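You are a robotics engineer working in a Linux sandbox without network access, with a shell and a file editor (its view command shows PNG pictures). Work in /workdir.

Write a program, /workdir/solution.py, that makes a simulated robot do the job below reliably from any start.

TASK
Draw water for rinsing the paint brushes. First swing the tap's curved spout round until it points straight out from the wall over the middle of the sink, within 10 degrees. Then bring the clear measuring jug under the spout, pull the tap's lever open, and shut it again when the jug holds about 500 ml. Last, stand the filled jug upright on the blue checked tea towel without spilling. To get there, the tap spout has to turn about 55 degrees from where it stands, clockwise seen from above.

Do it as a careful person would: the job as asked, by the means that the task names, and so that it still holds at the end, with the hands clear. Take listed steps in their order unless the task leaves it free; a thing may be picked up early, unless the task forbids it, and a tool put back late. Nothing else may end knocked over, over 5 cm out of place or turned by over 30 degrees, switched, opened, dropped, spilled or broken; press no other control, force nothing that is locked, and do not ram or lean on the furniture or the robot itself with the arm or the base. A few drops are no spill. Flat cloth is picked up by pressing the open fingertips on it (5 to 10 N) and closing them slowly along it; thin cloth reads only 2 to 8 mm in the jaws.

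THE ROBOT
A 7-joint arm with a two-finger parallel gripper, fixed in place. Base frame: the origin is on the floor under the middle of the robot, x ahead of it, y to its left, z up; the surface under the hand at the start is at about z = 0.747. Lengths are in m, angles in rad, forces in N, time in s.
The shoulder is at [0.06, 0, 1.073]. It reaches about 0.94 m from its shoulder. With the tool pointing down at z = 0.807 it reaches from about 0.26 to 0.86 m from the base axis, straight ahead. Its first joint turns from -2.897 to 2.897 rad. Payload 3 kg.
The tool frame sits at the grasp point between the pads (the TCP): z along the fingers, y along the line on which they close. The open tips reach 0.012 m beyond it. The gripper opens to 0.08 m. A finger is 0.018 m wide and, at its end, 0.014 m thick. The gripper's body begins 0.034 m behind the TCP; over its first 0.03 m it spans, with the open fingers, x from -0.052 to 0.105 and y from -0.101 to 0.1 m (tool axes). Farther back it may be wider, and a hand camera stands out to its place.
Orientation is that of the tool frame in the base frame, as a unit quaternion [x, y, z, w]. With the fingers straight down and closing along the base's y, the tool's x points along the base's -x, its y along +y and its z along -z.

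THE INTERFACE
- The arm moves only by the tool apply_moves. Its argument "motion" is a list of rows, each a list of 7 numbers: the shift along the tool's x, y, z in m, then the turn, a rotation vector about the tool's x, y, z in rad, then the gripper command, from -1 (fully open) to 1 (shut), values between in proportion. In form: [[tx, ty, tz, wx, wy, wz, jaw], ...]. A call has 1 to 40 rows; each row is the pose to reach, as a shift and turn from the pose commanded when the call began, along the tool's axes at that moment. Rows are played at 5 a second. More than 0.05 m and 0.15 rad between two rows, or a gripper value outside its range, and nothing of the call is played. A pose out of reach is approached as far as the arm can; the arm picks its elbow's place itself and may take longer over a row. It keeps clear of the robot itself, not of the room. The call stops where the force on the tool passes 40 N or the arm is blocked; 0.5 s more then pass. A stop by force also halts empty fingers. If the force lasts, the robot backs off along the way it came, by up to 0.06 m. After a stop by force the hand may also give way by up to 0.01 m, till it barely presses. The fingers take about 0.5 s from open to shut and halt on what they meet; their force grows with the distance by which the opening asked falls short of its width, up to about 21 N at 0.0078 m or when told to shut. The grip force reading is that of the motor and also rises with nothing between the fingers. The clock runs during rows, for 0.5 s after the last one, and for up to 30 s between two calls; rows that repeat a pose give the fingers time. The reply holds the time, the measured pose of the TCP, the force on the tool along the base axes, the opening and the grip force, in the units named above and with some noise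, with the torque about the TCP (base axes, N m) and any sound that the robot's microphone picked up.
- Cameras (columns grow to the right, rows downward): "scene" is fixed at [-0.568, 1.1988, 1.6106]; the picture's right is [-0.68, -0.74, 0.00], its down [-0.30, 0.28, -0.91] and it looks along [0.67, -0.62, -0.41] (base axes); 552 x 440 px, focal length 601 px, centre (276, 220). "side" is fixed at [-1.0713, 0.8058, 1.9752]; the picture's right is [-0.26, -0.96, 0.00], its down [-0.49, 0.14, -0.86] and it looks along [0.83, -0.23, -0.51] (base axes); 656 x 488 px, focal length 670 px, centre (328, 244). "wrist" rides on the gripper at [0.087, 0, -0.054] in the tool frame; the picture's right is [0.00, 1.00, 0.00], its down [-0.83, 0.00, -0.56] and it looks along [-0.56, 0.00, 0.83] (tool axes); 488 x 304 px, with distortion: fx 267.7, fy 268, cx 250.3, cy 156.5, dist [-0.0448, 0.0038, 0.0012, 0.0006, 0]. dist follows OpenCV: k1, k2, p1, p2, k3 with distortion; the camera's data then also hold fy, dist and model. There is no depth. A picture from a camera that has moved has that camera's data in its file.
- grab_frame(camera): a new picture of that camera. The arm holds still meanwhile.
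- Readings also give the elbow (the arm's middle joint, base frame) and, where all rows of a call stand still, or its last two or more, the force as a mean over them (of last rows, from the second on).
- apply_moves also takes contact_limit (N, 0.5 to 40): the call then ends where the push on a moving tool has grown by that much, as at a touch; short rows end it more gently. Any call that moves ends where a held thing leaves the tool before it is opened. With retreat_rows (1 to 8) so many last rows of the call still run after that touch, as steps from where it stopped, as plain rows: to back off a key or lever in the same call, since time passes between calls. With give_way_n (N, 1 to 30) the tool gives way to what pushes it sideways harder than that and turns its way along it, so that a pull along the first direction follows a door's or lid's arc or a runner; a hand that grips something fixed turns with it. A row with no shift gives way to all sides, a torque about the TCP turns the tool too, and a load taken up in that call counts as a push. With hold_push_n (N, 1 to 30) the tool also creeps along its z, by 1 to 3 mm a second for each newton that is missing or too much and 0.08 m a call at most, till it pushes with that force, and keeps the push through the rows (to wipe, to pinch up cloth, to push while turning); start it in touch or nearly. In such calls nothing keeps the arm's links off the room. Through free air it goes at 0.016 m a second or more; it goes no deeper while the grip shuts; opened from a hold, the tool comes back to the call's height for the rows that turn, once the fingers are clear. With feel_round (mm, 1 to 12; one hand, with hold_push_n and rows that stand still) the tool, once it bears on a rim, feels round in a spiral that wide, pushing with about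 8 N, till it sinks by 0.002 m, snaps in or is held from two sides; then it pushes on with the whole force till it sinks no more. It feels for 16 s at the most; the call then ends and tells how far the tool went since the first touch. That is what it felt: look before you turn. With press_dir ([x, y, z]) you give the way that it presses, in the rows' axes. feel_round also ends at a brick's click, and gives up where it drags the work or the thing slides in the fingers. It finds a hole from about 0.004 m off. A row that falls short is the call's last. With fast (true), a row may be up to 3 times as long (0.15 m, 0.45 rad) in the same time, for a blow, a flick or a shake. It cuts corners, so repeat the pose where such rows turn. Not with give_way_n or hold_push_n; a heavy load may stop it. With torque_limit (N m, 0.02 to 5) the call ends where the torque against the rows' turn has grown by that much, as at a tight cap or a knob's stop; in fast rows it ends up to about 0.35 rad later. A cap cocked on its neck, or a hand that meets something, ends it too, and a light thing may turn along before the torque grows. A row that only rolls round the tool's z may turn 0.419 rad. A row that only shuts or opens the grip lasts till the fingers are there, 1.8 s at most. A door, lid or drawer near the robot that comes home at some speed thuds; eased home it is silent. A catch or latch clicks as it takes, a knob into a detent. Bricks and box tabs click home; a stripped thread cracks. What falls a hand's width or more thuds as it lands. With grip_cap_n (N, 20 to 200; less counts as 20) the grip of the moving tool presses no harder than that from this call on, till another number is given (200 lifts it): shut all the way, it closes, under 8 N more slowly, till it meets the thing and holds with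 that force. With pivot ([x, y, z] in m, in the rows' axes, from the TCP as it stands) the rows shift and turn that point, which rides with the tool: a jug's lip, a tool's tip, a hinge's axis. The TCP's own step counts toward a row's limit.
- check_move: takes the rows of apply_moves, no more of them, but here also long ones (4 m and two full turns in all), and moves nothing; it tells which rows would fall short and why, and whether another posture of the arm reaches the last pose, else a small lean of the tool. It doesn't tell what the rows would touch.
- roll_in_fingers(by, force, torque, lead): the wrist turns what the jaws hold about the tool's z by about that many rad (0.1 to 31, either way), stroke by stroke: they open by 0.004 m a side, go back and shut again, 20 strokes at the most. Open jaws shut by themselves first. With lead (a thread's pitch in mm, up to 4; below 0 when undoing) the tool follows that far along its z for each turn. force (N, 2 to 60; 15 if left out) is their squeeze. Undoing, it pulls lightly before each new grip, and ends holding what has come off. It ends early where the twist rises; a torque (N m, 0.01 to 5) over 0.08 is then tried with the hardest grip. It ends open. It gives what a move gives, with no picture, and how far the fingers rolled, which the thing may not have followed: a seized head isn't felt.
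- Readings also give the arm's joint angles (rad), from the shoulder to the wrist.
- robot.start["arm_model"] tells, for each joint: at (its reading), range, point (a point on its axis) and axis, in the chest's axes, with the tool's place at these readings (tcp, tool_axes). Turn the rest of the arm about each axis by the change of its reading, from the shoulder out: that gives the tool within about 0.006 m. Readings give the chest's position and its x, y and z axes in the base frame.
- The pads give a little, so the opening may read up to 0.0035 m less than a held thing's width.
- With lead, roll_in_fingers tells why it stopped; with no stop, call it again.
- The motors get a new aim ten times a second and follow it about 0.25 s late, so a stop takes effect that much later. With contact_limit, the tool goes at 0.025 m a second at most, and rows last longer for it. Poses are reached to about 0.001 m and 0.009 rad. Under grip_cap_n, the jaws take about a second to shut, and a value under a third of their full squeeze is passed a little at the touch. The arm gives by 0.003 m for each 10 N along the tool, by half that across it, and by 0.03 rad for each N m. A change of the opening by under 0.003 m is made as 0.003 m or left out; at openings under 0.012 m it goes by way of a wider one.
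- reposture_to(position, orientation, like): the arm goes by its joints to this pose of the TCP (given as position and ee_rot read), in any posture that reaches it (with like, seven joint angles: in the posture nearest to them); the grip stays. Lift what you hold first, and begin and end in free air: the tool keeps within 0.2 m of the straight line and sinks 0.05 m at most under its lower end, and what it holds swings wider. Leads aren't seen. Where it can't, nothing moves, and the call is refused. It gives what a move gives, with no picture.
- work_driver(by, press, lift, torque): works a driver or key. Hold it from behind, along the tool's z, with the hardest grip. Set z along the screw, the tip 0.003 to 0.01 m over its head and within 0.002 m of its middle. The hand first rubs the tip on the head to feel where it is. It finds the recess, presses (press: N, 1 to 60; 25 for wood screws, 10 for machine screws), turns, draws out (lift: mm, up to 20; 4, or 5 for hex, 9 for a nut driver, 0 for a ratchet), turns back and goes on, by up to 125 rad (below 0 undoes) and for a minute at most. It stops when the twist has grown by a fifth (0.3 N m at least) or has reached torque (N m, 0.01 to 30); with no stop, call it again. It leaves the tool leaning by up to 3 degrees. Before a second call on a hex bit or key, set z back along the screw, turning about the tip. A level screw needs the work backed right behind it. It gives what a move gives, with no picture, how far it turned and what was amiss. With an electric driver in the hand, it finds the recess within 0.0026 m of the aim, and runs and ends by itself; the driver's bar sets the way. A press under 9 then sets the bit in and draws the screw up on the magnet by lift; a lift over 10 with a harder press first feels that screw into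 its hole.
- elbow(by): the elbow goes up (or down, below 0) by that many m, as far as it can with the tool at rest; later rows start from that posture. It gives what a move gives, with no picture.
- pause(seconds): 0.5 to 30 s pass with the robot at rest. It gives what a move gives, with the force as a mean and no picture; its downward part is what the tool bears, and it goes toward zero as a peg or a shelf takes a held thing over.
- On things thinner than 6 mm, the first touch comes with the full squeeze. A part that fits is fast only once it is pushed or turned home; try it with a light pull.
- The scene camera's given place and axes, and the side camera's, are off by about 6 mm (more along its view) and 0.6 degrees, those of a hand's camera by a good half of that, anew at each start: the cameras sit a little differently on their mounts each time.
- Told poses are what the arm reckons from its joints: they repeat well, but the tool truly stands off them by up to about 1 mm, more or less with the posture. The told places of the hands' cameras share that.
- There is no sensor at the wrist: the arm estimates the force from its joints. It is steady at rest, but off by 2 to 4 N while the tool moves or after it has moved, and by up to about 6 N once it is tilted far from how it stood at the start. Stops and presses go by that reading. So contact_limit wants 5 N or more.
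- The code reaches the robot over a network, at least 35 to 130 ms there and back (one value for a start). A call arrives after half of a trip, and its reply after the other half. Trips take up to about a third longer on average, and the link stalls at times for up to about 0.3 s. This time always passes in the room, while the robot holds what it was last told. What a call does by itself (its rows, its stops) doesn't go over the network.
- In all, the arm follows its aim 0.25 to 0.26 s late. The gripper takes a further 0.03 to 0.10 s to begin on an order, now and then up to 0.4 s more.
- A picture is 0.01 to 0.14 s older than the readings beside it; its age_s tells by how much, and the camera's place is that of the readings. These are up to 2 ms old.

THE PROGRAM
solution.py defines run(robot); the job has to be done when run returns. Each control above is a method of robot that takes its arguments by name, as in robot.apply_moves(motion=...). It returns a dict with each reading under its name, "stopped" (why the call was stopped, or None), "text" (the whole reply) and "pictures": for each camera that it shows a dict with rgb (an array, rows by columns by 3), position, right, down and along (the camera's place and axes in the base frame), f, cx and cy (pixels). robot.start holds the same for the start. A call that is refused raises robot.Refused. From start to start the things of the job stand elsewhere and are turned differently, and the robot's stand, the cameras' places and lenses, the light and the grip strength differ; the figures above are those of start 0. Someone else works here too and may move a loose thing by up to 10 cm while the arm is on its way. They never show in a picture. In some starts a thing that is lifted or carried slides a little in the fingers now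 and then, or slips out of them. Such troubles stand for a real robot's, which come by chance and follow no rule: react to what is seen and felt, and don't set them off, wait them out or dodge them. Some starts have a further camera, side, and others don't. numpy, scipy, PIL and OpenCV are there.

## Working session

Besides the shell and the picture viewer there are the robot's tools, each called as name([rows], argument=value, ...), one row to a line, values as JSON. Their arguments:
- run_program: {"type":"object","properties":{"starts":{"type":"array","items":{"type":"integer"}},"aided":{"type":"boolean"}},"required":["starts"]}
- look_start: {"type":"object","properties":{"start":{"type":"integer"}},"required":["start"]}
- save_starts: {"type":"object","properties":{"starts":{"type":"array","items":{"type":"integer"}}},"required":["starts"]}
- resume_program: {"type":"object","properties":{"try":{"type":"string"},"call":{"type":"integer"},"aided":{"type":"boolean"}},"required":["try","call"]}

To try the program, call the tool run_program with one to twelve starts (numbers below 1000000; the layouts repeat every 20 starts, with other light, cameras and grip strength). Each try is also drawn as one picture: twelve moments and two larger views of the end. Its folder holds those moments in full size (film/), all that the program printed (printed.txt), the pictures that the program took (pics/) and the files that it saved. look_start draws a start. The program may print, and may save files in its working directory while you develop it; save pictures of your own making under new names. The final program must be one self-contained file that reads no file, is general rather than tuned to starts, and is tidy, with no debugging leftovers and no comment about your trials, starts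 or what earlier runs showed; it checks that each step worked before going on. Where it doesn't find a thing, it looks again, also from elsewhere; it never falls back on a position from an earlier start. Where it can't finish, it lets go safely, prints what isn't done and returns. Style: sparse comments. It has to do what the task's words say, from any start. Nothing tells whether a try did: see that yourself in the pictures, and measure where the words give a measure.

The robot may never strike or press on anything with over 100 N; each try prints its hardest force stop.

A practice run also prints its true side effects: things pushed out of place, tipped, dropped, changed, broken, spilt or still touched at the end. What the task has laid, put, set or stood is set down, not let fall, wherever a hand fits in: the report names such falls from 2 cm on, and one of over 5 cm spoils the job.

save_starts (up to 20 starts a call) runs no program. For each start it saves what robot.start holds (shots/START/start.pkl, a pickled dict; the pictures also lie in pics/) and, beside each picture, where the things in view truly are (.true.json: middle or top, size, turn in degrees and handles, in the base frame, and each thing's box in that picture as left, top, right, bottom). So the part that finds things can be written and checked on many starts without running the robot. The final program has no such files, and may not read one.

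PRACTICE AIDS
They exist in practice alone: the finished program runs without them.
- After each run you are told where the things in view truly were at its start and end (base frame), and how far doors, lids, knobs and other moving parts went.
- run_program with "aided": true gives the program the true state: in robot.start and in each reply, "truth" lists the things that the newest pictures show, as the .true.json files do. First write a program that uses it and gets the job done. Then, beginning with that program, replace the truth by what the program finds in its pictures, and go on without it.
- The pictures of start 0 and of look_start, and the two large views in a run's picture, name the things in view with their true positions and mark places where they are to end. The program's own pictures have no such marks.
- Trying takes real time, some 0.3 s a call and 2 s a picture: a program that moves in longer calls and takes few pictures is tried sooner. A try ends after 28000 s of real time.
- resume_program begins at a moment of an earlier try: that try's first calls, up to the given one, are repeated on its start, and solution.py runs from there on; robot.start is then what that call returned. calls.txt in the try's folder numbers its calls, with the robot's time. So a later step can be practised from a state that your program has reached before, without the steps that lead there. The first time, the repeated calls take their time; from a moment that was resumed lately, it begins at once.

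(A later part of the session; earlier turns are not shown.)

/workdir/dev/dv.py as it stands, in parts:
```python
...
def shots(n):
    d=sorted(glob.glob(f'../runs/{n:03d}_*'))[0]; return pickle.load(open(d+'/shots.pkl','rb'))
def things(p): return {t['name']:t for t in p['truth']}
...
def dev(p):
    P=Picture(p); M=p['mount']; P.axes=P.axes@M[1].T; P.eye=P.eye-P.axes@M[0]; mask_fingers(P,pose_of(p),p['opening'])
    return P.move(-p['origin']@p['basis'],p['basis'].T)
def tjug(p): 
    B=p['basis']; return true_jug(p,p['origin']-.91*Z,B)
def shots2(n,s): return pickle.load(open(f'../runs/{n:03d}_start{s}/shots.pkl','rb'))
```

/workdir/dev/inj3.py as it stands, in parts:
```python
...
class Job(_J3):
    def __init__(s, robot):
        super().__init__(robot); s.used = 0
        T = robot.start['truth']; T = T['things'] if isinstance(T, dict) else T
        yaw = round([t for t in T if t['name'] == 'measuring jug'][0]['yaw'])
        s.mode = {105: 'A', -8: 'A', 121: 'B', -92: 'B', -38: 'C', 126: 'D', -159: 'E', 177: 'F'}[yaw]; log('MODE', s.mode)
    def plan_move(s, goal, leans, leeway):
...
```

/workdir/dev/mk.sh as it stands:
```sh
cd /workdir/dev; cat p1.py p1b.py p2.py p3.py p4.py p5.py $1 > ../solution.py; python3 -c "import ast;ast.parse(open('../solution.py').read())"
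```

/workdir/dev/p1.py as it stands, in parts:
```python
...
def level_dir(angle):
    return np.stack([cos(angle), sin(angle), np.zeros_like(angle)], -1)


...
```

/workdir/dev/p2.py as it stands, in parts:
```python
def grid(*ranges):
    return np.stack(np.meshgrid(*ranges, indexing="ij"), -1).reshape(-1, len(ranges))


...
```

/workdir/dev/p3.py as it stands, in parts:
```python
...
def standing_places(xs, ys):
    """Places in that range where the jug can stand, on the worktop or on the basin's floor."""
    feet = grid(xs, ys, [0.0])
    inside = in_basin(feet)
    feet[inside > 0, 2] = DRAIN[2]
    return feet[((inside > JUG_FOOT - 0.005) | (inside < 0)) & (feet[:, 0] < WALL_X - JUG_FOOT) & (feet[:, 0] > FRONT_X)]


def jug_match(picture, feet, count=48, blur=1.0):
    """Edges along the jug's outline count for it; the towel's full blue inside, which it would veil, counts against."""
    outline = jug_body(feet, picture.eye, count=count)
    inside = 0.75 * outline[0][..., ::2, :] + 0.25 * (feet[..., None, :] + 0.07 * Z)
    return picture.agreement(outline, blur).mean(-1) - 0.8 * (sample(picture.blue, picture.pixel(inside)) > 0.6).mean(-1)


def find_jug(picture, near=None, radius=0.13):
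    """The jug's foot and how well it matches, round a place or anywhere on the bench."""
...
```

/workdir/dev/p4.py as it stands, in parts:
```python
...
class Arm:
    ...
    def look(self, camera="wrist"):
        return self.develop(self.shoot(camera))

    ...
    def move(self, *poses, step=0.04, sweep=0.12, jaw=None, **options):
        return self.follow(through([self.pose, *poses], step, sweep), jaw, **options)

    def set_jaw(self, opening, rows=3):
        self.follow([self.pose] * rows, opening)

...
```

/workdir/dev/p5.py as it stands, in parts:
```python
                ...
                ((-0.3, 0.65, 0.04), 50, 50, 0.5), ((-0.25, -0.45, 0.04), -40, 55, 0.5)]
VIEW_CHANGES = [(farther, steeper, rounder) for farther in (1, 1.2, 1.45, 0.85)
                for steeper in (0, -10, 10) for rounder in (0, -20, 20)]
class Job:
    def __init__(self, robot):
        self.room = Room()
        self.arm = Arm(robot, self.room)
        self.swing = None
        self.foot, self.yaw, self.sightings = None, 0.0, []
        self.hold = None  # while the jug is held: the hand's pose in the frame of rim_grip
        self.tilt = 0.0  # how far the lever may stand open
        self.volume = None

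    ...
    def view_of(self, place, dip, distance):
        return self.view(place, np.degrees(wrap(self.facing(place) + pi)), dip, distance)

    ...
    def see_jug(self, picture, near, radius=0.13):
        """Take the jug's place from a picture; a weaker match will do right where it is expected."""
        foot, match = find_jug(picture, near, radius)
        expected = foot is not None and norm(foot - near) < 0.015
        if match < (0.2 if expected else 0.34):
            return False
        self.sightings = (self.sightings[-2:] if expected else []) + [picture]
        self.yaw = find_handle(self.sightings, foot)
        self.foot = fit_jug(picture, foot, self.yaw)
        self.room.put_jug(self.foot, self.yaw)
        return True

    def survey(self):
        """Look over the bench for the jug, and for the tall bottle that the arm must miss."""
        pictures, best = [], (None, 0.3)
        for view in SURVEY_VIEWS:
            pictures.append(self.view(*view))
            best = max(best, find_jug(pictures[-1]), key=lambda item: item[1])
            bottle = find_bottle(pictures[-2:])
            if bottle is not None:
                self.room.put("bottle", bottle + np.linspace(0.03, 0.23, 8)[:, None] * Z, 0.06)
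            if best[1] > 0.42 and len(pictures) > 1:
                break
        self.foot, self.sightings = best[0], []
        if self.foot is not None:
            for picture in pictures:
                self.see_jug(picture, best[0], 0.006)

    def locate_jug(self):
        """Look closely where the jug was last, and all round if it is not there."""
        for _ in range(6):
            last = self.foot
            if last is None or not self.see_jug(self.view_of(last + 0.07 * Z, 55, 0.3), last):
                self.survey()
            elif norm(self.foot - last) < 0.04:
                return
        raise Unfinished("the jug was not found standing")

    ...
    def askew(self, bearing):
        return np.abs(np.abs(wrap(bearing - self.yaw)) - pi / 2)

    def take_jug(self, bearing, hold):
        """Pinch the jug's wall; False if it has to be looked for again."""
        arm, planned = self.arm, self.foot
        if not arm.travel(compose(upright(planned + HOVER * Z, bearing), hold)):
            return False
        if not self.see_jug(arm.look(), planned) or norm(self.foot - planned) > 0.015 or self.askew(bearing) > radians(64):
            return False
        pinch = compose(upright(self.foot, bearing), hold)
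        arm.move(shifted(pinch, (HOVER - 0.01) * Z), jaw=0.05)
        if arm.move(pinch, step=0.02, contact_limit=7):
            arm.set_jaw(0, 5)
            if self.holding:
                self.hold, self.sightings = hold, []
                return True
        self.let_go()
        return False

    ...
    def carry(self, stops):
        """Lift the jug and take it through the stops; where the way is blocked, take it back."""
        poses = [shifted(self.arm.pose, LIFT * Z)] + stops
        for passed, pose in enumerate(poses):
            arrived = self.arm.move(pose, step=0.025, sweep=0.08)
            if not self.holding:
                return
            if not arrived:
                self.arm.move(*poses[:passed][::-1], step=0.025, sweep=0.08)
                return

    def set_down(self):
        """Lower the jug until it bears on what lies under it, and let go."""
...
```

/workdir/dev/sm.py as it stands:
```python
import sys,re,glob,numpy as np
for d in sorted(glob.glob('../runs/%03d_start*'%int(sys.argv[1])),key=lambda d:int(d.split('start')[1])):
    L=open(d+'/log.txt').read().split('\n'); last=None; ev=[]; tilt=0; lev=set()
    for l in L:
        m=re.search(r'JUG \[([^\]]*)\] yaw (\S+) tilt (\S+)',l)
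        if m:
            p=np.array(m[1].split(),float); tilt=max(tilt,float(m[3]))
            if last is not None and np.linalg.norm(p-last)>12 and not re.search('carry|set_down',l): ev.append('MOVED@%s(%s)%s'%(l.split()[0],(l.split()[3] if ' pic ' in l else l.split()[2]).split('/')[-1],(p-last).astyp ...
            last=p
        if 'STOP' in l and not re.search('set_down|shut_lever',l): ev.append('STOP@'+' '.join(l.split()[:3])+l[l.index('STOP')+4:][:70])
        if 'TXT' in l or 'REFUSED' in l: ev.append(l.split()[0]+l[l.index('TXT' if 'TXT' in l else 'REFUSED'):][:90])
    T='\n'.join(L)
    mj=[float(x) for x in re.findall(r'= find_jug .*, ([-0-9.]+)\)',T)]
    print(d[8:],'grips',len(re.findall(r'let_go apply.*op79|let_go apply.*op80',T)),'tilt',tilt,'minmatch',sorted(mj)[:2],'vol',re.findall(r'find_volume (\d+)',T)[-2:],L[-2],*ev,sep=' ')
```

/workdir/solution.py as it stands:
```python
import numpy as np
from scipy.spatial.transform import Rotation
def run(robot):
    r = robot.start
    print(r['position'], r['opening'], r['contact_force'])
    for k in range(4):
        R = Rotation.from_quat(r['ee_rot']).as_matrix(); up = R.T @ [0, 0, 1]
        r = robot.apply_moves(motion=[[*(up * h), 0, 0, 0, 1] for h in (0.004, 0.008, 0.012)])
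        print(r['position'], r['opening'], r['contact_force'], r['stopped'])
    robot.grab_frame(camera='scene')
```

View /tmp/a.png

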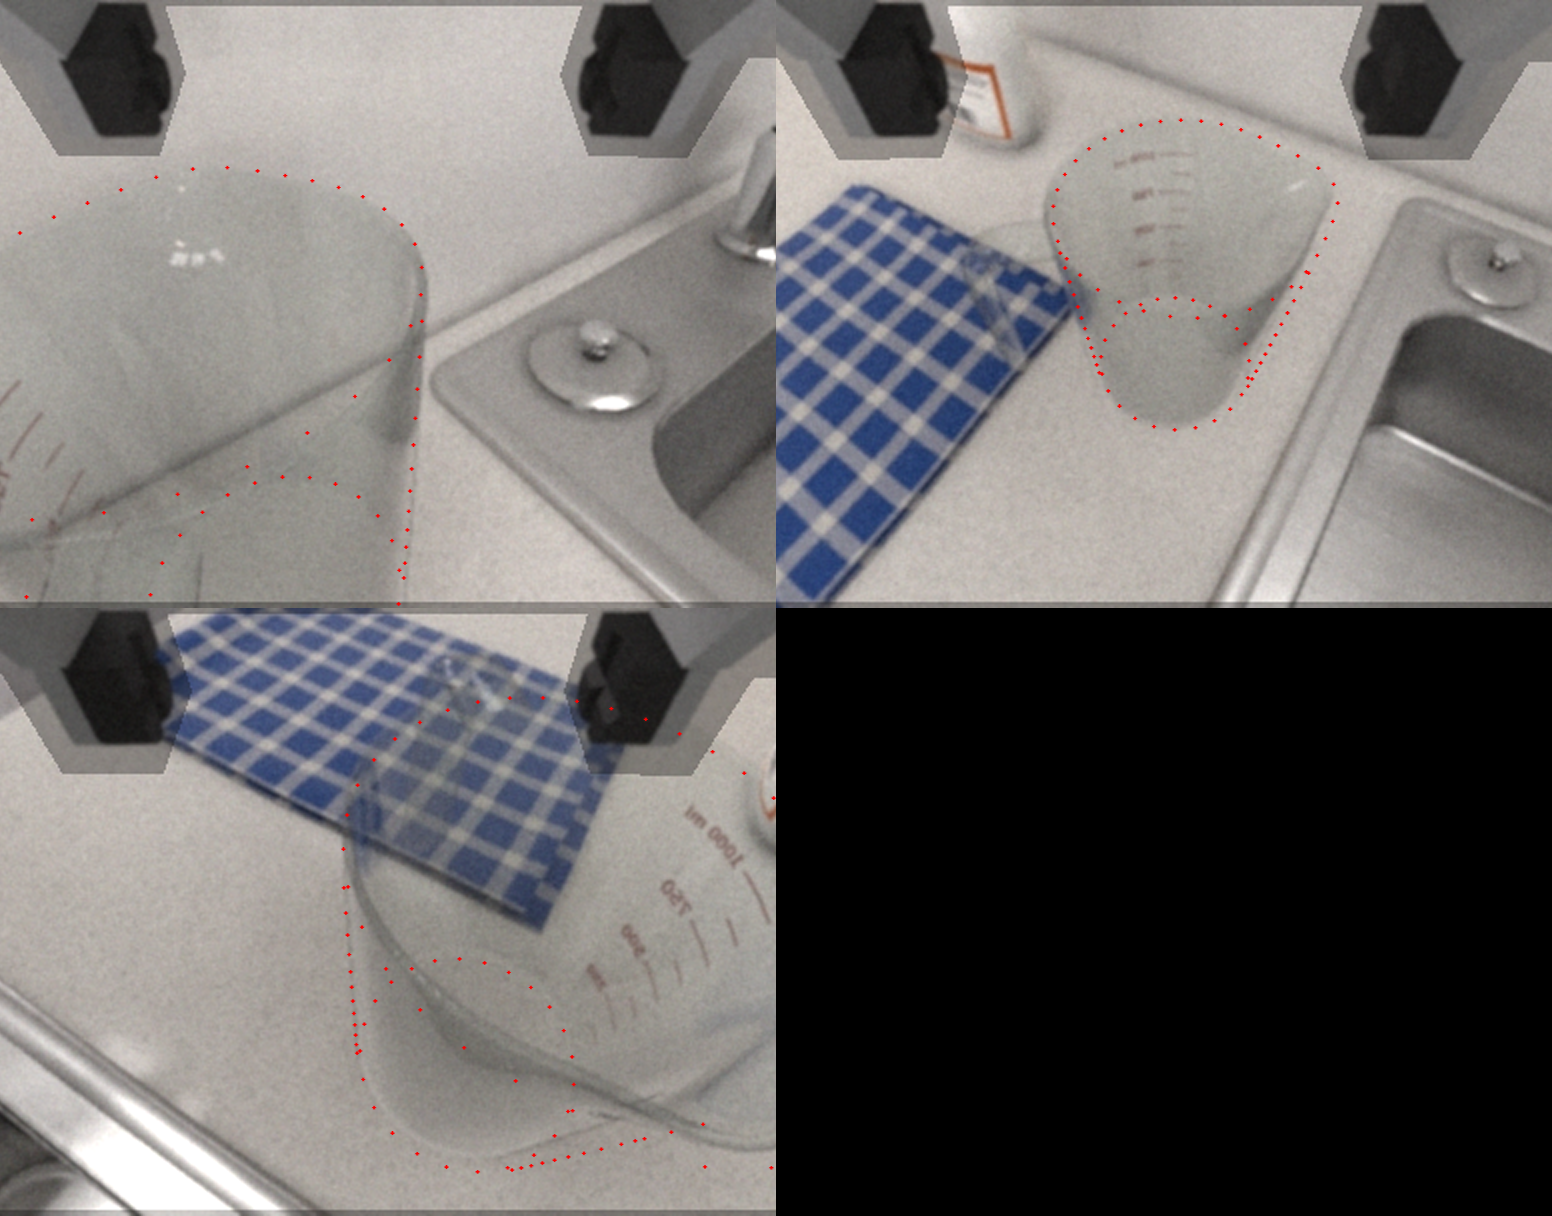

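```bash
cd /workdir/dev; sh mk.sh rec.py; cat > t36.py <<'EOF'
from dv import *
import dv
from multiprocessing import Pool
import sys
runs=[(int(d.split('/')[-1][:3]),int(d.split('start')[1])) for d in sorted(glob.glob('../runs/01[2-8]_start*')) if os.path.exists(d+'/shots.pkl')]
def search(picture, feet, b0, b1, step=.003, n=4):
    best=(None,-1)
    if not len(feet): return best
    rough = np.concatenate([jug_match(picture, part, 24, b0) for part in np.array_split(feet, len(feet) // 3000 + 1)])
    for _ in range(n):
        steps = np.linspace(-step, step, 7)
        close = feet[rough.argmax()] + grid(steps, steps, [-0.003, 0, 0.003, 0.006])
        scores = jug_match(picture, close, 48, b1)
        best = max(best, (close[scores.argmax()], scores.max()), key=lambda item: item[1])
        rough[norm(feet - feet[rough.argmax()], axis=1) < 0.015] = -9
    return best
V=[(1.4,1.0),(2.2,1.6),(3,2.2)]
def one(rs):
    S=shots2(*rs); out=[]
    for i,p in enumerate(S):
        kind=p['where'].split('/')
        kind='hover' if kind[-1]=='take_jug' else 'close' if 'view_of' in kind and 'locate_jug' in kind and 'survey' not in kind else 'watch' if kind[-1]=='settled_volume' else None
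        if kind not in sys.argv[1:] or 'measuring jug' not in things(p): continue
        if rs==(18,30) and i>13: continue
        f,y=tjug(p)
        if things(p)['measuring jug']['tilt']>5: continue
        P=dev(p); near=p['foot']
        feet=standing_places(*(c + np.arange(-.13, .1301, .003) for c in near[:2]))
        dt=norm((feet-f)[:,:2],axis=1); de=norm((feet-near)[:,:2],axis=1)
        row=[]
        for b in V:
            t=search(P,feet[dt<.008],*b,n=1); w=search(P,feet[dt>.02],*b); e=search(P,feet[(dt>.02)&(de<.012)],*b,n=1)
            row.append([t[1],w[1],e[1],norm((t[0]-f)[:2])*1e3 if t[0] is not None else -1])
        out.append((rs,i,kind,f[2]<-.1,norm((f-near)[:2])*1e3,np.array(row)))
    return out
if __name__=='__main__':
    res=sum(Pool(2).map(one,runs),[]); pickle.dump(res,open('/tmp/res36.pkl','wb'))
    for kind in sys.argv[1:]:
      for basin in (False,True):
        A=np.array([r[-1] for r in res if r[2]==kind and r[3]==basin and r[4]<15])
        if not len(A): continue
        print(kind,'basin' if basin else 'top',len(A))
        for k,b in enumerate(V): print('  ',b,'true',np.percentile(A[:,k,0],[0,10,50]).round(2),'false',np.percentile(A[:,k,1],[50,90,100]).round(2),'gap',np.percentile(A[:,k,0]-A[:,k,1],[0,10,50]).round(2),'err',np.percentile(A[:,k,3],[50,100]).round(1))
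    for r in res:
        if r[4]>15: print(r[:3],round(r[4]),*r[-1][:,:3].round(2))
EOF
time OMP_NUM_THREADS=1 python3 t36.py hover
```

```text
hover top 58
   (1.4, 1.0) true [0.2  0.26 0.36] false [0.25 0.29 0.34] gap [-0.04  0.01  0.11] err [3.7 7.2]
   (2.2, 1.6) true [0.22 0.27 0.35] false [0.26 0.29 0.33] gap [-0.03 -0.    0.11] err [4.3 7.7]
   (3, 2.2) true [0.18 0.27 0.34] false [0.26 0.29 0.35] gap [-0.1  -0.01  0.08] err [3.8 8.8]
hover basin 56
   (1.4, 1.0) true [0.3  0.48 0.56] false [0.25 0.3  0.34] gap [0.09 0.23 0.29] err [2.5 5.3]
   (2.2, 1.6) true [0.31 0.48 0.54] false [0.27 0.32 0.35] gap [0.09 0.2  0.26] err [2.5 5.1]
   (3, 2.2) true [0.3  0.45 0.5 ] false [0.28 0.32 0.36] gap [0.07 0.15 0.22] err [2.5 6.2]
((13, 19), 9, 'hover') 71 [0.43 0.3  0.03] [0.48 0.3  0.03] [0.51 0.3  0.04]
((18, 33), 9, 'hover') 80 [0.38 0.24 0.03] [0.45 0.26 0.06] [0.48 0.28 0.07]
((18, 39), 9, 'hover') 82 [0.49 0.3  0.03] [0.5  0.32 0.02] [0.5  0.32 0.05]
real	0m22.575s
user	0m35.554s
sys	0m6.862s
```

```bash
cd /workdir/dev; cat > t37.py <<'EOF'
from dv import *
from multiprocessing import Pool
import sys
runs=[(int(d.split('/')[-1][:3]),int(d.split('start')[1])) for d in sorted(glob.glob('../runs/01[2-8]_start*')) if os.path.exists(d+'/shots.pkl')]
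def one(rs):
    S=shots2(*rs); out=[]; rng=np.random.default_rng(rs[1]); lastkind=None
    for i,p in enumerate(S):
        kind=p['where'].split('/')
        kind='hover' if kind[-1]=='take_jug' else 'close' if 'view_of' in kind and 'locate_jug' in kind and 'survey' not in kind else 'watch' if kind[-1]=='settled_volume' else None
        if kind is None or 'measuring jug' not in things(p) or (kind=='watch' and lastkind=='watch'): lastkind=kind; continue
        lastkind=kind
        if rs==(18,30) and i>13: continue
        f,y=tjug(p)
        if things(p)['measuring jug']['tilt']>5: continue
        P=dev(p)
        place='basin' if f[2]<-.1 else 'towel' if norm((f-[-.35,.548,0])[:2])<.1 else 'top'
        t=find_jug(P,f,.006); g=find_jug(P,f,.13)
        fake=[]
        for d in (.025,.04,.06,.08,.1):
            q=f+d*level_dir(rng.uniform(0,7)); r=find_jug(P,q,.012)
            fake.append(r[1] if r[0] is not None else np.nan)
        out.append((rs,i,kind,place,t[1],g[1] if norm((g[0]-f)[:2])>.015 else 0,fake))
    return out
if __name__=='__main__':
    res=sum(Pool(2).map(one,runs),[])
    for kind in ('hover','close','watch'):
      for place in ('top','towel','basin'):
        A=[r for r in res if r[2]==kind and r[3]==place]
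        if not A: continue
        F=np.array([r[6] for r in A])
        print(kind,place,len(A),'true',np.percentile([r[4] for r in A],[0,10,50]).round(2),'wrong wins',[round(r[5],2) for r in A if r[5]],'fake50',np.nanpercentile(F,50,axis=0).round(2),'fake90',np.nanpercentile(F,90,axis=0).round(2),'max',np.nanmax(F,0).round(2))
EOF
time OMP_NUM_THREADS=1 python3 t37.py
```

```text
hover top 60 true [0.19 0.26 0.37] wrong wins [np.float64(0.28), np.float64(0.29), np.float64(0.28), np.float64(0.28), np.float64(0.29)] fake50 [0.16 0.1  0.06 0.06 0.08] fake90 [0.24 0.16 0.14 0.15 0.18] max [0.3  0.22 0.27 0.26 0.26]
hover towel 1 true [0.31 0.31 0.31] wrong wins [] fake50 [ 0.18  0.06  0.14 -0.05  0.02] fake90 [ 0.18  0.06  0.14 -0.05  0.02] max [ 0.18  0.06  0.14 -0.05  0.02]
hover basin 56 true [0.33 0.5  0.55] wrong wins [] fake50 [0.24 0.17 0.06 0.06 0.08] fake90 [0.36 0.24 0.16 0.1  0.16] max [0.55 0.32 0.23 0.24 0.21]
close top 61 true [0.19 0.41 0.5 ] wrong wins [np.float64(0.27)] fake50 [0.27 0.17 0.11 0.08 0.1 ] fake90 [0.45 0.24 0.19 0.12 0.15] max [0.51 0.28 0.25 0.16 0.22]
close towel 87 true [0.27 0.32 0.38] wrong wins [] fake50 [0.19 0.06 0.07 0.05 0.02] fake90 [0.35 0.2  0.14 0.13 0.1 ] max [0.46 0.25 0.2  0.18 0.13]
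close basin 110 true [0.43 0.5  0.58] wrong wins [] fake50 [0.32 0.16 0.07 0.08 0.1 ] fake90 [0.53 0.3  0.17 0.14 0.13] max [0.59 0.39 0.24 0.21 0.15]
watch towel 1 true [0. 0. 0.] wrong wins [] fake50 [0. 0. 0. 0. 0.] fake90 [0. 0. 0. 0. 0.] max [0. 0. 0. 0. 0.]
watch basin 100 true [0.37 0.42 0.52] wrong wins [] fake50 [0.31 0.16 0.07 0.07 0.12] fake90 [0.48 0.25 0.17 0.18 0.21] max [0.52 0.34 0.25 0.27 0.26]
real	1m2.559s
user	1m53.363s
sys	0m9.937s
```

```bash
cd /workdir/dev; python3 - <<'EOF'
s=open('p5.py').read()
s=s.replace('''        foot, match = find_jug(picture, near, radius)
        expected = foot is not None and norm(foot - near) < 0.015
        if match < (0.2 if expected else 0.34):
            return False
        self.sightings = (self.sightings[-2:] if expected else []) + [picture]
''','''        foot, match = find_jug(picture, near, radius)
        if match < 0.35:
            foot, match = find_jug(picture, near, 0.012)
            if match < 0.21:
                return False
        self.sightings = (self.sightings[-2:] if norm(foot - near) < 0.02 else []) + [picture]
''')
s=s.replace('''        for _ in range(6):
            last = self.foot
            if last is None or not self.see_jug(self.view_of(last + 0.07 * Z, 55, 0.3), last):
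''','''        for dip, distance in CLOSE_VIEWS:
            last = self.foot
            if last is None or not self.see_jug(self.view_of(last + 0.07 * Z, dip, distance), last):
''')
s=s.replace('''VIEW_CHANGES = [''','''CLOSE_VIEWS = [(55, 0.3), (55, 0.31), (48, 0.34), (63, 0.34), (42, 0.3), (55, 0.42)]
VIEW_CHANGES = [''')
s=s.replace('''        if not self.see_jug(arm.look(), planned) or norm(self.foot - planned) > 0.015 or self.askew(bearing) > radians(64):
            return False
''','''        if not self.see_jug(arm.look(), planned) and norm(planned - self.doubted) > 0.012:
            self.doubted = planned
            return False
        if norm(self.foot - planned) > 0.02 or self.askew(bearing) > radians(64):
            return False
''')
s=s.replace('''        self.hold = None  #''','''        self.doubted = np.full(3, np.inf)  # where the jug showed from afar but not from right above; checked once
        self.hold = None  #''')
s=s.replace('''            arrived = self.arm.move(pose, step=0.025, sweep=0.08)
            if not self.holding:
                return
            if not arrived:
                self.arm.move(*poses[:passed][::-1], step=0.025, sweep=0.08)
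                return
''','''            arrived = self.arm.move(pose, step=0.025, sweep=0.08)
            if not arrived:
                self.arm.set_jaw(0)
                if self.holding:
                    self.arm.move(*poses[:passed][::-1], step=0.025, sweep=0.08)
            if not (arrived and self.holding):
                return
''')
open('p5.py','w').write(s)
EOF
cat > t38.py <<'EOF'
from dv import *
from multiprocessing import Pool
runs=[(int(d.split('/')[-1][:3]),int(d.split('start')[1])) for d in sorted(glob.glob('../runs/01[36-8]_start*')) if os.path.exists(d+'/shots.pkl')]
def one(rs):
    S=shots2(*rs); out=[]
    for i,p in enumerate(S):
        if 'measuring jug' not in things(p) or not ('locate_towel' in p['where'] or 'survey' in p['where']): continue
        f,y=tjug(p)
        if f[2]<-.1: continue
        P=dev(p); g=find_jug(P)
        out.append((rs,i,'towel' if norm((f-[-.35,.548,0])[:2])<.1 else 'top',g[1],norm((g[0]-f)[:2])<.02,find_jug(P,f,.006)[1]))
    return out
if __name__=='__main__':
    res=sum(Pool(2).map(one,runs),[])
    for place in ('top','towel'):
        A=[r for r in res if r[2]==place]
        print(place,len(A),'true',np.percentile([r[5] for r in A],[0,10,50]).round(2),'wrong',[(r[0],r[1],round(float(r[3]),2),round(float(r[5]),2)) for r in A if not r[4]])
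EOF
time OMP_NUM_THREADS=1 python3 t38.py
```

```text
top 72 true [0.43 0.54 0.63] wrong []
towel 70 true [0.25 0.3  0.35] wrong []
real	0m36.068s
user	0m51.590s
sys	0m13.265s
```

```bash
cd /workdir/dev; sed -i 's/pictures, best = \[\], (None, 0.3)/pictures, best = [], (None, 0.25)/' p5.py; sed -i "s/{105: 'A', -8: 'A', 121: 'B', -92: 'B', -38: 'C', 126: 'D', -159: 'E', 177: 'F'}/{105: 'E', -8: 'E', 121: 'B', -92: 'E', -38: 'B', 126: 'B', -159: 'E', 177: 'B'}/" inj3.py; sh mk.sh "rec.py inj3.py"
```

```text
(no output)
```

run_program(starts=[30,29,31,33,39,32], aided=true)

```text
start 30: the program ran to its end; ended at 307 s after 168 calls; force stops 0; side effects: none; picture: runs/020_start30/film.png
truly, at the start (base frame, m): tap spout middle [0.634, 0.473, 1.182], turned to 55.0 degrees (shut 0.0, open 60.0); measuring jug middle [0.329, 0.808, 0.982], turned -159.0 degrees; tea towel middle [-0.014, 0.69, 0.913], its own corners [[0.184, 0.728, 0.911], [0.18, 0.73, 0.913], [0.176, 0.724, 0.914], [0.172, 0.721, 0.916]], 26% lying open
truly, at the end (base frame, m): tap spout middle [0.566, 0.495, 1.182], turned to 0.1 degrees (shut 0.0, open 60.0); measuring jug middle [-0.03, 0.692, 0.986], turned -162.0 degrees; tea towel middle [-0.014, 0.69, 0.913], its own corners [[0.184, 0.728, 0.911], [0.18, 0.73, 0.913], [0.176, 0.724, 0.914], [0.172, 0.721, 0.916]], 26% lying open; spray bottle trigger middle [0.159, 0.913, 1.135], turned to -0.0 degrees (shut 0.0, open 20.0); spray bottle middle [0.133, 0.939, 1.045], turned 135.0 degrees
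truly, parts that move: tap spout turns from 0 (shut) to 60 (open) degrees: 55 at the start, 0.1 to 55 on the way, 0.1 at the end; tap lever turns from 0 (shut) to 40 (open) degrees: -0 at the start, -0 to 27.8 on the way, -0 at the end; spray bottle trigger turns from 0 (shut) to 20 (open) degrees: -0 at the start, -0 to -0 on the way, -0 at the end
Done: the jug stands on the towel with 498 ml, the spout is 0 degrees off.

start 29: the program ran to its end; ended at 239 s after 135 calls; force stops 0; side effects: none; picture: runs/020_start29/film.png
truly, at the start (base frame, m): tap spout middle [0.733, -0.214, 1.182], turned to 55.0 degrees (shut 0.0, open 60.0); measuring jug middle [0.642, 0.223, 0.982], turned 105.0 degrees; tea towel middle [0.428, 0.398, 0.913], its own corners [[0.595, 0.284, 0.911], [0.593, 0.289, 0.913], [0.586, 0.288, 0.914], [0.582, 0.288, 0.916]], 26% lying open
truly, at the end (base frame, m): tap spout middle [0.7, -0.151, 1.182], turned to 0.9 degrees (shut 0.0, open 60.0); measuring jug middle [0.426, 0.413, 0.986], turned 133.0 degrees; tea towel middle [0.428, 0.398, 0.913], its own corners [[0.595, 0.284, 0.911], [0.593, 0.289, 0.913], [0.586, 0.288, 0.914], [0.581, 0.288, 0.916]], 26% lying open; spray bottle trigger middle [0.708, 0.434, 1.135], turned to -0.0 degrees (shut 0.0, open 20.0); spray bottle middle [0.708, 0.47, 1.045], turned 90.0 degrees
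truly, parts that move: tap spout turns from 0 (shut) to 60 (open) degrees: 55 at the start, 0.9 to 55.4 on the way, 0.9 at the end; tap lever turns from 0 (shut) to 40 (open) degrees: -0 at the start, -0 to 26.6 on the way, -0 at the end; spray bottle trigger turns from 0 (shut) to 20 (open) degrees: -0 at the start, -0 to -0 on the way, -0 at the end
Done: the jug stands on the towel with 476 ml, the spout is 2 degrees off.

start 31: the program ran to its end; ended at 242 s after 135 calls; force stops 0; side effects: none; picture: runs/020_start31/film.png
truly, at the start (base frame, m): tap spout middle [0.67, 0.509, 1.182], turned to 55.0 degrees (shut 0.0, open 60.0); measuring jug middle [0.282, 0.812, 0.982], turned -8.0 degrees; tea towel middle [0.021, 0.726, 0.913], its own corners [[0.22, 0.763, 0.911], [0.215, 0.765, 0.913], [0.211, 0.76, 0.914], [0.208, 0.756, 0.916]], 26% lying open
truly, at the end (base frame, m): tap spout middle [0.603, 0.528, 1.182], turned to 2.0 degrees (shut 0.0, open 60.0); measuring jug middle [0.041, 0.735, 0.986], turned 14.0 degrees; tea towel middle [0.021, 0.726, 0.913], its own corners [[0.22, 0.763, 0.911], [0.215, 0.765, 0.913], [0.211, 0.76, 0.914], [0.208, 0.756, 0.916]], 26% lying open; spray bottle trigger middle [0.194, 0.948, 1.135], turned to -0.0 degrees (shut 0.0, open 20.0); spray bottle middle [0.168, 0.974, 1.045], turned 135.0 degrees
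truly, parts that move: tap spout turns from 0 (shut) to 60 (open) degrees: 55 at the start, 2 to 55.1 on the way, 2 at the end; tap lever turns from 0 (shut) to 40 (open) degrees: -0 at the start, -0 to 27.5 on the way, -0 at the end; spray bottle trigger turns from 0 (shut) to 20 (open) degrees: -0 at the start, -0 to -0 on the way, -0 at the end
Done: the jug stands on the towel with 500 ml, the spout is 2 degrees off.

start 33: the program ran to its end; ended at 265 s after 170 calls; force stops 0; side effects: none; picture: runs/020_start33/film.png
truly, at the start (base frame, m): tap spout middle [0.67, 0.438, 1.182], turned to 55.0 degrees (shut 0.0, open 60.0); measuring jug middle [0.363, 0.752, 0.982], turned 121.0 degrees; tea towel middle [0.021, 0.655, 0.913], its own corners [[0.22, 0.692, 0.911], [0.215, 0.694, 0.913], [0.211, 0.689, 0.914], [0.208, 0.686, 0.916]], 26% lying open
truly, at the end (base frame, m): tap spout middle [0.602, 0.459, 1.182], turned to 0.4 degrees (shut 0.0, open 60.0); measuring jug middle [0.008, 0.669, 0.986], turned 150.0 degrees; tea towel middle [0.021, 0.655, 0.913], its own corners [[0.22, 0.692, 0.911], [0.215, 0.694, 0.913], [0.211, 0.689, 0.914], [0.208, 0.686, 0.916]], 26% lying open; spray bottle trigger middle [0.194, 0.878, 1.135], turned to -0.0 degrees (shut 0.0, open 20.0); spray bottle middle [0.168, 0.904, 1.045], turned 135.0 degrees
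truly, parts that move: tap spout turns from 0 (shut) to 60 (open) degrees: 55 at the start, 0.4 to 55 on the way, 0.4 at the end; tap lever turns from 0 (shut) to 40 (open) degrees: -0 at the start, -0 to 27.4 on the way, -0 at the end; spray bottle trigger turns from 0 (shut) to 20 (open) degrees: -0 at the start, -0 to -0 on the way, -0 at the end
Done: the jug stands on the towel with 500 ml, the spout is 0 degrees off.

start 39: the program ran to its end; ended at 215 s after 145 calls; force stops 0; side effects: none; picture: runs/020_start39/film.png
truly, at the start (base frame, m): tap spout middle [0.67, 0.438, 1.182], turned to 55.0 degrees (shut 0.0, open 60.0); measuring jug middle [0.372, 0.743, 0.982], turned 126.0 degrees; tea towel middle [0.021, 0.655, 0.913], its own corners [[0.22, 0.692, 0.911], [0.215, 0.694, 0.913], [0.211, 0.689, 0.914], [0.208, 0.686, 0.916]], 26% lying open; spray bottle trigger middle [0.194, 0.878, 1.135], turned to -0.0 degrees (shut 0.0, open 20.0)
truly, at the end (base frame, m): tap spout middle [0.601, 0.46, 1.182], turned to 0.1 degrees (shut 0.0, open 60.0); measuring jug middle [0.008, 0.669, 0.986], turned 150.0 degrees; tea towel middle [0.021, 0.655, 0.913], its own corners [[0.22, 0.692, 0.911], [0.215, 0.694, 0.913], [0.211, 0.689, 0.914], [0.208, 0.686, 0.916]], 26% lying open; spray bottle trigger middle [0.194, 0.878, 1.135], turned to -0.0 degrees (shut 0.0, open 20.0); spray bottle middle [0.168, 0.904, 1.045], turned 135.0 degrees
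truly, parts that move: tap spout turns from 0 (shut) to 60 (open) degrees: 55 at the start, 0.1 to 55 on the way, 0.1 at the end; spray bottle trigger turns from 0 (shut) to 20 (open) degrees: -0 at the start, -0 to -0 on the way, -0 at the end; tap lever turns from 0 (shut) to 40 (open) degrees: -0 at the start, -0 to 27.8 on the way, -0 at the end
Done: the jug stands on the towel with 498 ml, the spout is 0 degrees off.

start 32: the program ran to its end; ended at 212 s after 147 calls; force stops 0; side effects: none; picture: runs/020_start32/film.png
truly, at the start (base frame, m): tap spout middle [0.833, -0.164, 1.182], turned to 55.0 degrees (shut 0.0, open 60.0); measuring jug middle [0.726, 0.325, 0.982], turned 177.0 degrees; tea towel middle [0.528, 0.448, 0.913], its own corners [[0.694, 0.335, 0.911], [0.693, 0.339, 0.913], [0.686, 0.338, 0.914], [0.682, 0.338, 0.916]], 26% lying open
truly, at the end (base frame, m): tap spout middle [0.8, -0.101, 1.182], turned to 0.4 degrees (shut 0.0, open 60.0); measuring jug middle [0.514, 0.458, 0.986], turned 164.0 degrees; tea towel middle [0.528, 0.448, 0.913], its own corners [[0.692, 0.334, 0.911], [0.691, 0.34, 0.913], [0.686, 0.338, 0.914], [0.681, 0.338, 0.916]], 26% lying open; spray bottle trigger middle [0.808, 0.483, 1.135], turned to -0.0 degrees (shut 0.0, open 20.0); spray bottle middle [0.808, 0.52, 1.045], turned 90.0 degrees
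truly, parts that move: tap spout turns from 0 (shut) to 60 (open) degrees: 55 at the start, 0.4 to 55 on the way, 0.4 at the end; tap lever turns from 0 (shut) to 40 (open) degrees: -0 at the start, -0 to 27.7 on the way, -0 at the end; spray bottle trigger turns from 0 (shut) to 20 (open) degrees: -0 at the start, -0 to -0 on the way, -0 at the end
Done: the jug stands on the towel with 505 ml, the spout is 1 degrees off.
```

```bash
cd /workdir/dev; python3 sm.py 20; for s in 30 29 31; do grep "find_volume\|work_lever\|find_lever" ../runs/020_start$s/log.txt | sed 's/ *= find_volume /V/; s/ *= find_lever /L/; s/#[0-9]* //; s/ work_lever.*lever /@/; s/towel.*//' | tr '\n' ' '; echo; done
```

```text
020_start29 grips 2 tilt 1.0 minmatch [0.28, 0.31] vol ['476', '476'] FRAME ERR [0.3 1.4 2.5] 0.05
020_start30 grips 3 tilt 2.0 minmatch [0.26, 0.26] vol ['498', '498'] FRAME ERR [0.  1.9 1.9] -0.12
020_start31 grips 2 tilt 1.0 minmatch [0.31, 0.31] vol ['494', '500'] FRAME ERR [-2.7  0.6  1.3] -0.0
020_start32 grips 3 tilt 3.0 minmatch [0.24, 0.25] vol ['507', '505'] FRAME ERR [-1.6  0.6  1.3] -0.07
020_start33 grips 4 tilt 1.0 minmatch [0.31, 0.31] vol ['486', '500'] FRAME ERR [-0.8  0.   1.3] 0.0 MOVED@#24(take_jug)[ 8 74  0] STOP@#111 170.0 carry stopped in row 3: the held thing left the tool; the commanded pose is
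020_start39 grips 3 tilt 2.0 minmatch [0.38, 0.42] vol ['498', '498'] FRAME ERR [-0.6  1.2  1.9] -0.12
V0 V0 108.8@-0.0    pic 16 fill/work_lever JUG [-197   -5 -170] yaw 101 tilt 0 spout 0.1 lever -0.0  L[-0.7  0.7  0. ] 111.5@-0.0  112.9@0.4  114.7@27.8  116.5@9.4  118.1@9.4  119.1@9.4  V183 V181 143.3@-0.0    pic 19 fill/work_lever JUG [-197   -5 -170] yaw 101 tilt 0 spout 0.1 lever -0.0  L[-0.  0.  0.] 146.0@-0.0  147.6@0.4  156.2@9.4  161.2@9.5  162.4@2.5  164.4@2.5  165.4@2.5  V391 V397 189.9@-0.0    pic 22 fill/work_lever JUG [-197   -5 -170] yaw 101 tilt 0 spout 0.1 lever -0.0  L[ 0.7 -0.7 -0. ] 192.6@-0.0  194.0@0.1  200.2@8.7  201.2@1.6  202.8@1.6  203.8@1.6  V466 V466 228.0@-0.0    pic 25 fill/work_lever JUG [-197   -5 -170] yaw 101 tilt 0 spout 0.1 lever -0.0  L[-0.3  0.4  0. ] 230.7@-0.0  232.1@0.4  234.4@8.9  235.4@1.9  237.4@1.9  238.4@1.9  V498 V498 
V0 V0 76.3@-0.0    pic 14 fill/work_lever JUG [-194   -7 -170] yaw 87 tilt 0 spout 0.9 lever -0.0  L[-3.5  4.2  0. ] 79.0@-0.0  80.3@0.2  82.0@26.6  83.8@8.4  85.3@8.4  86.3@8.4  V162 V162 109.7@-0.0    pic 17 fill/work_lever JUG [-194   -7 -170] yaw 87 tilt 0 spout 0.9 lever -0.0  L[-1.   1.2  0. ] 112.3@-0.0  113.7@0.7  122.2@9.0  127.2@9.0  128.1@2.3  129.7@2.3  130.6@2.3  V357 V357 154.3@-0.0    pic 20 fill/work_lever JUG [-194   -7 -170] yaw 87 tilt 0 spout 0.9 lever -0.0  L[ 0.3 -0.4 -0. ] 156.9@-0.0  158.2@0.3  166.8@8.9  167.7@2.1  169.3@2.1  170.2@2.1  V476 V476 
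V0 V0 80.9@-0.0    pic 14 fill/work_lever JUG [-197   -5 -170] yaw -78 tilt 0 spout 2.0 lever -0.0  L[-4.6  5.2  0. ] 83.5@-0.0  84.9@0.4  86.7@27.5  88.4@9.1  90.0@9.1  91.0@9.1  V181 V185 115.0@-0.0    pic 17 fill/work_lever JUG [-197   -5 -170] yaw -78 tilt 0 spout 2.0 lever -0.0  L[-0.  0.  0.] 117.6@-0.0  119.0@0.9  127.5@9.9  132.5@10.0  133.5@2.3  135.1@2.3  136.1@2.3  V403 V407 160.0@-0.0    pic 20 fill/work_lever JUG [-197   -5 -170] yaw -78 tilt 0 spout 2.0 lever -0.0  L[-0.  0.  0.] 162.7@-0.0  164.0@0.6  169.6@9.6  170.6@2.5  172.1@2.5  173.2@2.5  V494 V500 
```

```bash
cd /workdir/dev; grep "carry\|set_down\|let_go\|take_jug " ../runs/020_start33/log.txt | sed 's/ spout.*//; s/STOP stopped in row/ST/; s/: the force on the tool changed by as much as was asked; the commanded pos*//' | cut -c1-190 | tail -n +14; echo; for s in 39 32; do grep "carry" ../runs/020_start$s/log.txt | sed 's/ spout.*//' | cut -c1-190 | tail -n 7; echo; done
```

```text
#38 67.1 set_down apply p[-254    0  -51] F[1 0 1] op3.4 q-0.3 ST 16 JUG [-199   -2 -170] yaw 55 tilt 0
#39 68.7 let_go apply p[-253    0  -51] F[1 0 0] op44.9 q-0.3 JUG [-199   -2 -170] yaw 55 tilt 0
#40 70.1 let_go apply p[-254    0    4] F[ 2  1 -2] op44.9 q-0.3 JUG [-199   -2 -170] yaw 55 tilt 0
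#41 71.1 let_go apply p[-254    0    4] F[ 2  1 -2] op79.7 q-0.3 JUG [-199   -2 -170] yaw 55 tilt 0
#105 158.4 take_jug repos p[-381   13  124] F[2 1 2] op79.9 q-0.0
#106 162.2 take_jug repos p[-253   -1   26] F[ 1  1 -1] op79.9 q-0.0
#107   pic 34 bring_to_towel/bring_jug/take_jug JUG [-199   -2 -170] yaw 55 tilt 0
#108 164.0 take_jug apply p[-254   -2   17] F[1 1 0] op49.9 q-0.0
#109 166.8 take_jug apply p[-255   -1  -38] F[1 0 0] op49.9 q-0.0
#110 168.7 take_jug apply p[-255   -1  -38] F[ 1 -1  0] op3.6 q-0.0
#111 170.0 carry apply p[-254   -2    7] F[ 3  1 -1] op0.0 q-0.0 ST 3: the held thing left the tool; the commanded pose is now the measured one JUG [-226   -4 -170] yaw 58 tilt 0
#112 171.2 carry apply p[-254   -2    7] F[ 3  1 -2] op0.0 q-0.0 JUG [-226   -4 -170] yaw 58 tilt 0
#113 172.7 let_go apply p[-255   -2   62] F[ 3  1 -1] op0.0 q-0.0 JUG [-226   -4 -170] yaw 58 tilt 0
#114 173.9 let_go apply p[-255   -2   62] F[ 3  1 -1] op79.9 q-0.0 JUG [-226   -4 -170] yaw 58 tilt 0
#120 184.0 take_jug repos p[-281   -2   13] F[1 0 0] op79.9 q-0.1
#121   pic 37 bring_to_towel/bring_jug/fill/bring_under_spout/bring_jug/take_jug JUG [-226   -4 -170] yaw 58 tilt 0
#122 185.8 take_jug apply p[-281   -2    3] F[ 1  1 -1] op49.9 q-0.1
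#123 188.6 take_jug apply p[-281   -2  -52] F[-1  0  0] op49.9 q-0.0
#124 190.6 take_jug apply p[-281   -2  -52] F[0 1 0] op2.9 q-0.0
#125 191.8 carry apply p[-281   -1   -8] F[ 0 -1 -6] op2.9 q-0.0 JUG [-229   -5 -129] yaw 56 tilt 1
#126 192.8 carry apply p[-254    0   -7] F[ 0 -1 -8] op2.9 q-0.0 JUG [-201   -3 -126] yaw 56 tilt 0
#127 196.5 set_down apply p[-255    0  -52] F[ 2  1 -5] op2.9 q-0.0 ST 15 JUG [-201   -2 -170] yaw 56 tilt 0
#128 198.2 let_go apply p[-254    0  -51] F[ 2  1 -1] op45.1 q-0.0 JUG [-201   -2 -170] yaw 56 tilt 0
#129 199.6 let_go apply p[-254    0    4] F[ 2  1 -1] op45.1 q-0.0 JUG [-201   -2 -170] yaw 56 tilt 0
#130 200.6 let_go apply p[-254    1    4] F[ 2  2 -1] op79.9 q-0.0 JUG [-201   -2 -170] yaw 56 tilt 0
#147 229.2 take_jug repos p[-251    0   11] F[1 0 0] op79.9 q0.0
#148   pic 44 bring_to_towel/bring_jug/take_jug JUG [-201   -2 -170] yaw 56 tilt 0
#149 230.4 take_jug apply p[-256   -1    3] F[2 0 0] op49.9 q0.0
#150 233.2 take_jug apply p[-256   -1  -52] F[1 0 0] op49.9 q0.0
#151 235.2 take_jug apply p[-256   -1  -52] F[2 0 1] op2.9 q0.0
#152 236.4 carry apply p[-257   -1   -8] F[ 1  1 -8] op2.9 q0.0 JUG [-204   -2 -128] yaw 56 tilt 1
#153 237.6 carry apply p[-279   30   17] F[ 2  1 -8] op2.9 q0.1 JUG [-227   29 -101] yaw 56 tilt 0
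#154 239.8 carry apply p[-309   90  163] F[ 3 -1 -9] op2.9 q0.1 JUG [-256   89   44] yaw 56 tilt 0
#155 242.2 carry apply p[-314  250  162] F[ 1  1 -7] op2.9 q0.3 JUG [-260  249   44] yaw 56 tilt 0
#156 245.8 carry apply p[-381  512  167] F[ 2  1 -8] op2.9 q0.6 JUG [-344  551   48] yaw 105 tilt 0
#157 249.6 set_down apply p[-381  511  122] F[ 0  0 -5] op2.9 q0.6 ST 16 JUG [-345  550    4] yaw 105 tilt 0
#158 251.2 let_go apply p[-380  511  122] F[-1  0 -1] op44.4 q0.6 JUG [-345  550    3] yaw 105 tilt 0
#159 252.6 let_go apply p[-381  511  177] F[ 1  0 -2] op44.4 q0.6 JUG [-345  550    3] yaw 105 tilt 0
#160 253.6 let_go apply p[-381  511  177] F[ 1  0 -2] op79.4 q0.6 JUG [-345  550    3] yaw 105 tilt 0

#107 153.6 carry apply p[-257   -3    7] F[ 1 -4 -7] op3.3 q-0.0 JUG [-204   -4 -130] yaw 56 tilt 2
#108 154.7 carry apply p[-226  -50    7] F[ 0 -4 -7] op3.3 q-0.0 JUG [-172  -50 -128] yaw 56 tilt 1
#126 184.1 carry apply p[-227  -49   -6] F[ 2 -3 -8] op3.0 q0.0 JUG [-174  -50 -127] yaw 57 tilt 1
#127 185.7 carry apply p[-280   30   19] F[ 0 -3 -8] op3.0 q0.1 JUG [-226   29 -101] yaw 57 tilt 0
#128 187.8 carry apply p[-309   90  165] F[ 1 -3 -7] op3.0 q0.2 JUG [-256   89   45] yaw 57 tilt 0
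#129 190.2 carry apply p[-314  250  164] F[ 1 -4 -6] op3.0 q0.4 JUG [-262  249   44] yaw 57 tilt 0
#130 193.6 carry apply p[-381  511  169] F[ 1 -3 -8] op3.0 q0.6 JUG [-345  550   48] yaw 105 tilt 0

#109 150.1 carry apply p[-257    1    7] F[ 0  0 -7] op4.6 q0.0 JUG [-202    0 -134] yaw 142 tilt 3
#110 151.2 carry apply p[-225  -51    6] F[ 0 -1 -6] op4.6 q-0.0 JUG [-170  -51 -134] yaw 142 tilt 3
#127 178.8 carry apply p[-224  -73   -7] F[-1 -1 -9] op4.1 q0.0 JUG [-174  -50 -129] yaw 145 tilt 1
#128 180.9 carry apply p[-279   30   17] F[-1 -3 -6] op4.1 q0.0 JUG [-224   30 -103] yaw 120 tilt 1
#129 183.1 carry apply p[-309   90  163] F[-1 -1 -6] op4.1 q0.1 JUG [-254   90   42] yaw 120 tilt 1
#130 185.4 carry apply p[-314  250  162] F[-1 -2 -8] op4.1 q0.2 JUG [-259  250   42] yaw 120 tilt 1
#131 188.8 carry apply p[-386  515  167] F[-2 -1 -6] op4.1 q0.5 JUG [-347  553   46] yaw 164 tilt 1
```

```bash
cd /workdir/dev; sh mk.sh; cd ..; python3 -m pyflakes solution.py 2>&1 | head; awk 'length>120 {print FNR": "length": "$0}' solution.py; python3 - <<'EOF'
import ast,re,collections
s=open('/workdir/solution.py').read(); t=ast.parse(s)
names=set()
for n in ast.walk(t):
    if isinstance(n,(ast.FunctionDef,ast.ClassDef)): names.add(n.name)
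    if isinstance(n,ast.Name) and isinstance(n.ctx,ast.Store): names.add(n.id)
    if isinstance(n,ast.Attribute) and isinstance(n.ctx,ast.Store): names.add(n.attr)
    if isinstance(n,ast.alias): names.add(n.asname or n.name)
print([n for n in names if len(re.findall(r'\b'+n+r'\b',s))<2])
EOF
wc solution.py
```

```text
python3.13: No module named pyflakes
31: 122: HANDLE = ((0.062, 0.131), (0.08, 0.131), (0.093, 0.125), (0.0995, 0.11), (0.0995, 0.085), (0.0985, 0.06), (0.0965, 0.035))
215: 123:     spread = np.arccos(np.minimum(1, jug_radius(offset[..., 2:]) / (norm(offset[..., :2], axis=-1, keepdims=True) + 1e-9)))
320: 121:     scores = [np.mean([tube_match(picture, spout_line(swing)[:22], SPOUT_RADIUS - 0.001, 0.007) for picture in pictures])
375: 121:     return feet[((inside > JUG_FOOT - 0.005) | (inside < 0)) & (feet[:, 0] < WALL_X - JUG_FOOT) & (feet[:, 0] > FRONT_X)]
382: 121:     return picture.agreement(outline, blur).mean(-1) - 0.8 * (sample(picture.blue, picture.pixel(inside)) > 0.6).mean(-1)
432: 135:     blue = np.uint8((rgb[..., 2] > 1.35 * rgb[..., 0] + 4) & (rgb[..., 2] > 1.12 * rgb[..., 1]) & (sample(picture.free, pixels) > 0.9))
457: 121:     around = np.arctan2(*(picture.eye - foot)[1::-1]) + np.r_[np.linspace(-1.1, 1.1, 60), np.linspace(2, 2 * pi - 2, 60)]
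574: 133:         self.put("jug", foot + np.vstack([ring(jug_radius(z), z, np.linspace(0, 2 * pi, 30))[0] for z in (0.143, 0.1, 0.05)]), 0.002)
695: 125:                  and norm(position - goal[0]) < 0.012 and norm(Rotation.from_matrix(rotation.T @ goal[1]).as_rotvec()) < 0.1)
747: 121:                 best = max(best, (room_on(joints, *postures, goal), list(zip(vias, postures))), key=lambda item: item[0])
766: 122: SURVEY_VIEWS = [((-0.22, 0.38, 0.04), 45, 55, 0.46), ((-0.25, 0.42, 0.04), 10, 66, 0.48), ((-0.24, 0, -0.08), 0, 62, 0.5),
958: 132:                         all(self.room.clearance(pose, *held) > 0.01 for pose in through([shifted(pinch, LIFT * Z)] + stops, 0.04))):
1180: 137:     print(f"{verdict}: the jug stands on the towel with {job.volume:.0f} ml, the spout is {abs(np.degrees(job.swing)):.0f} degrees off.")
['run']
 1180  6440 54682 solution.py
```

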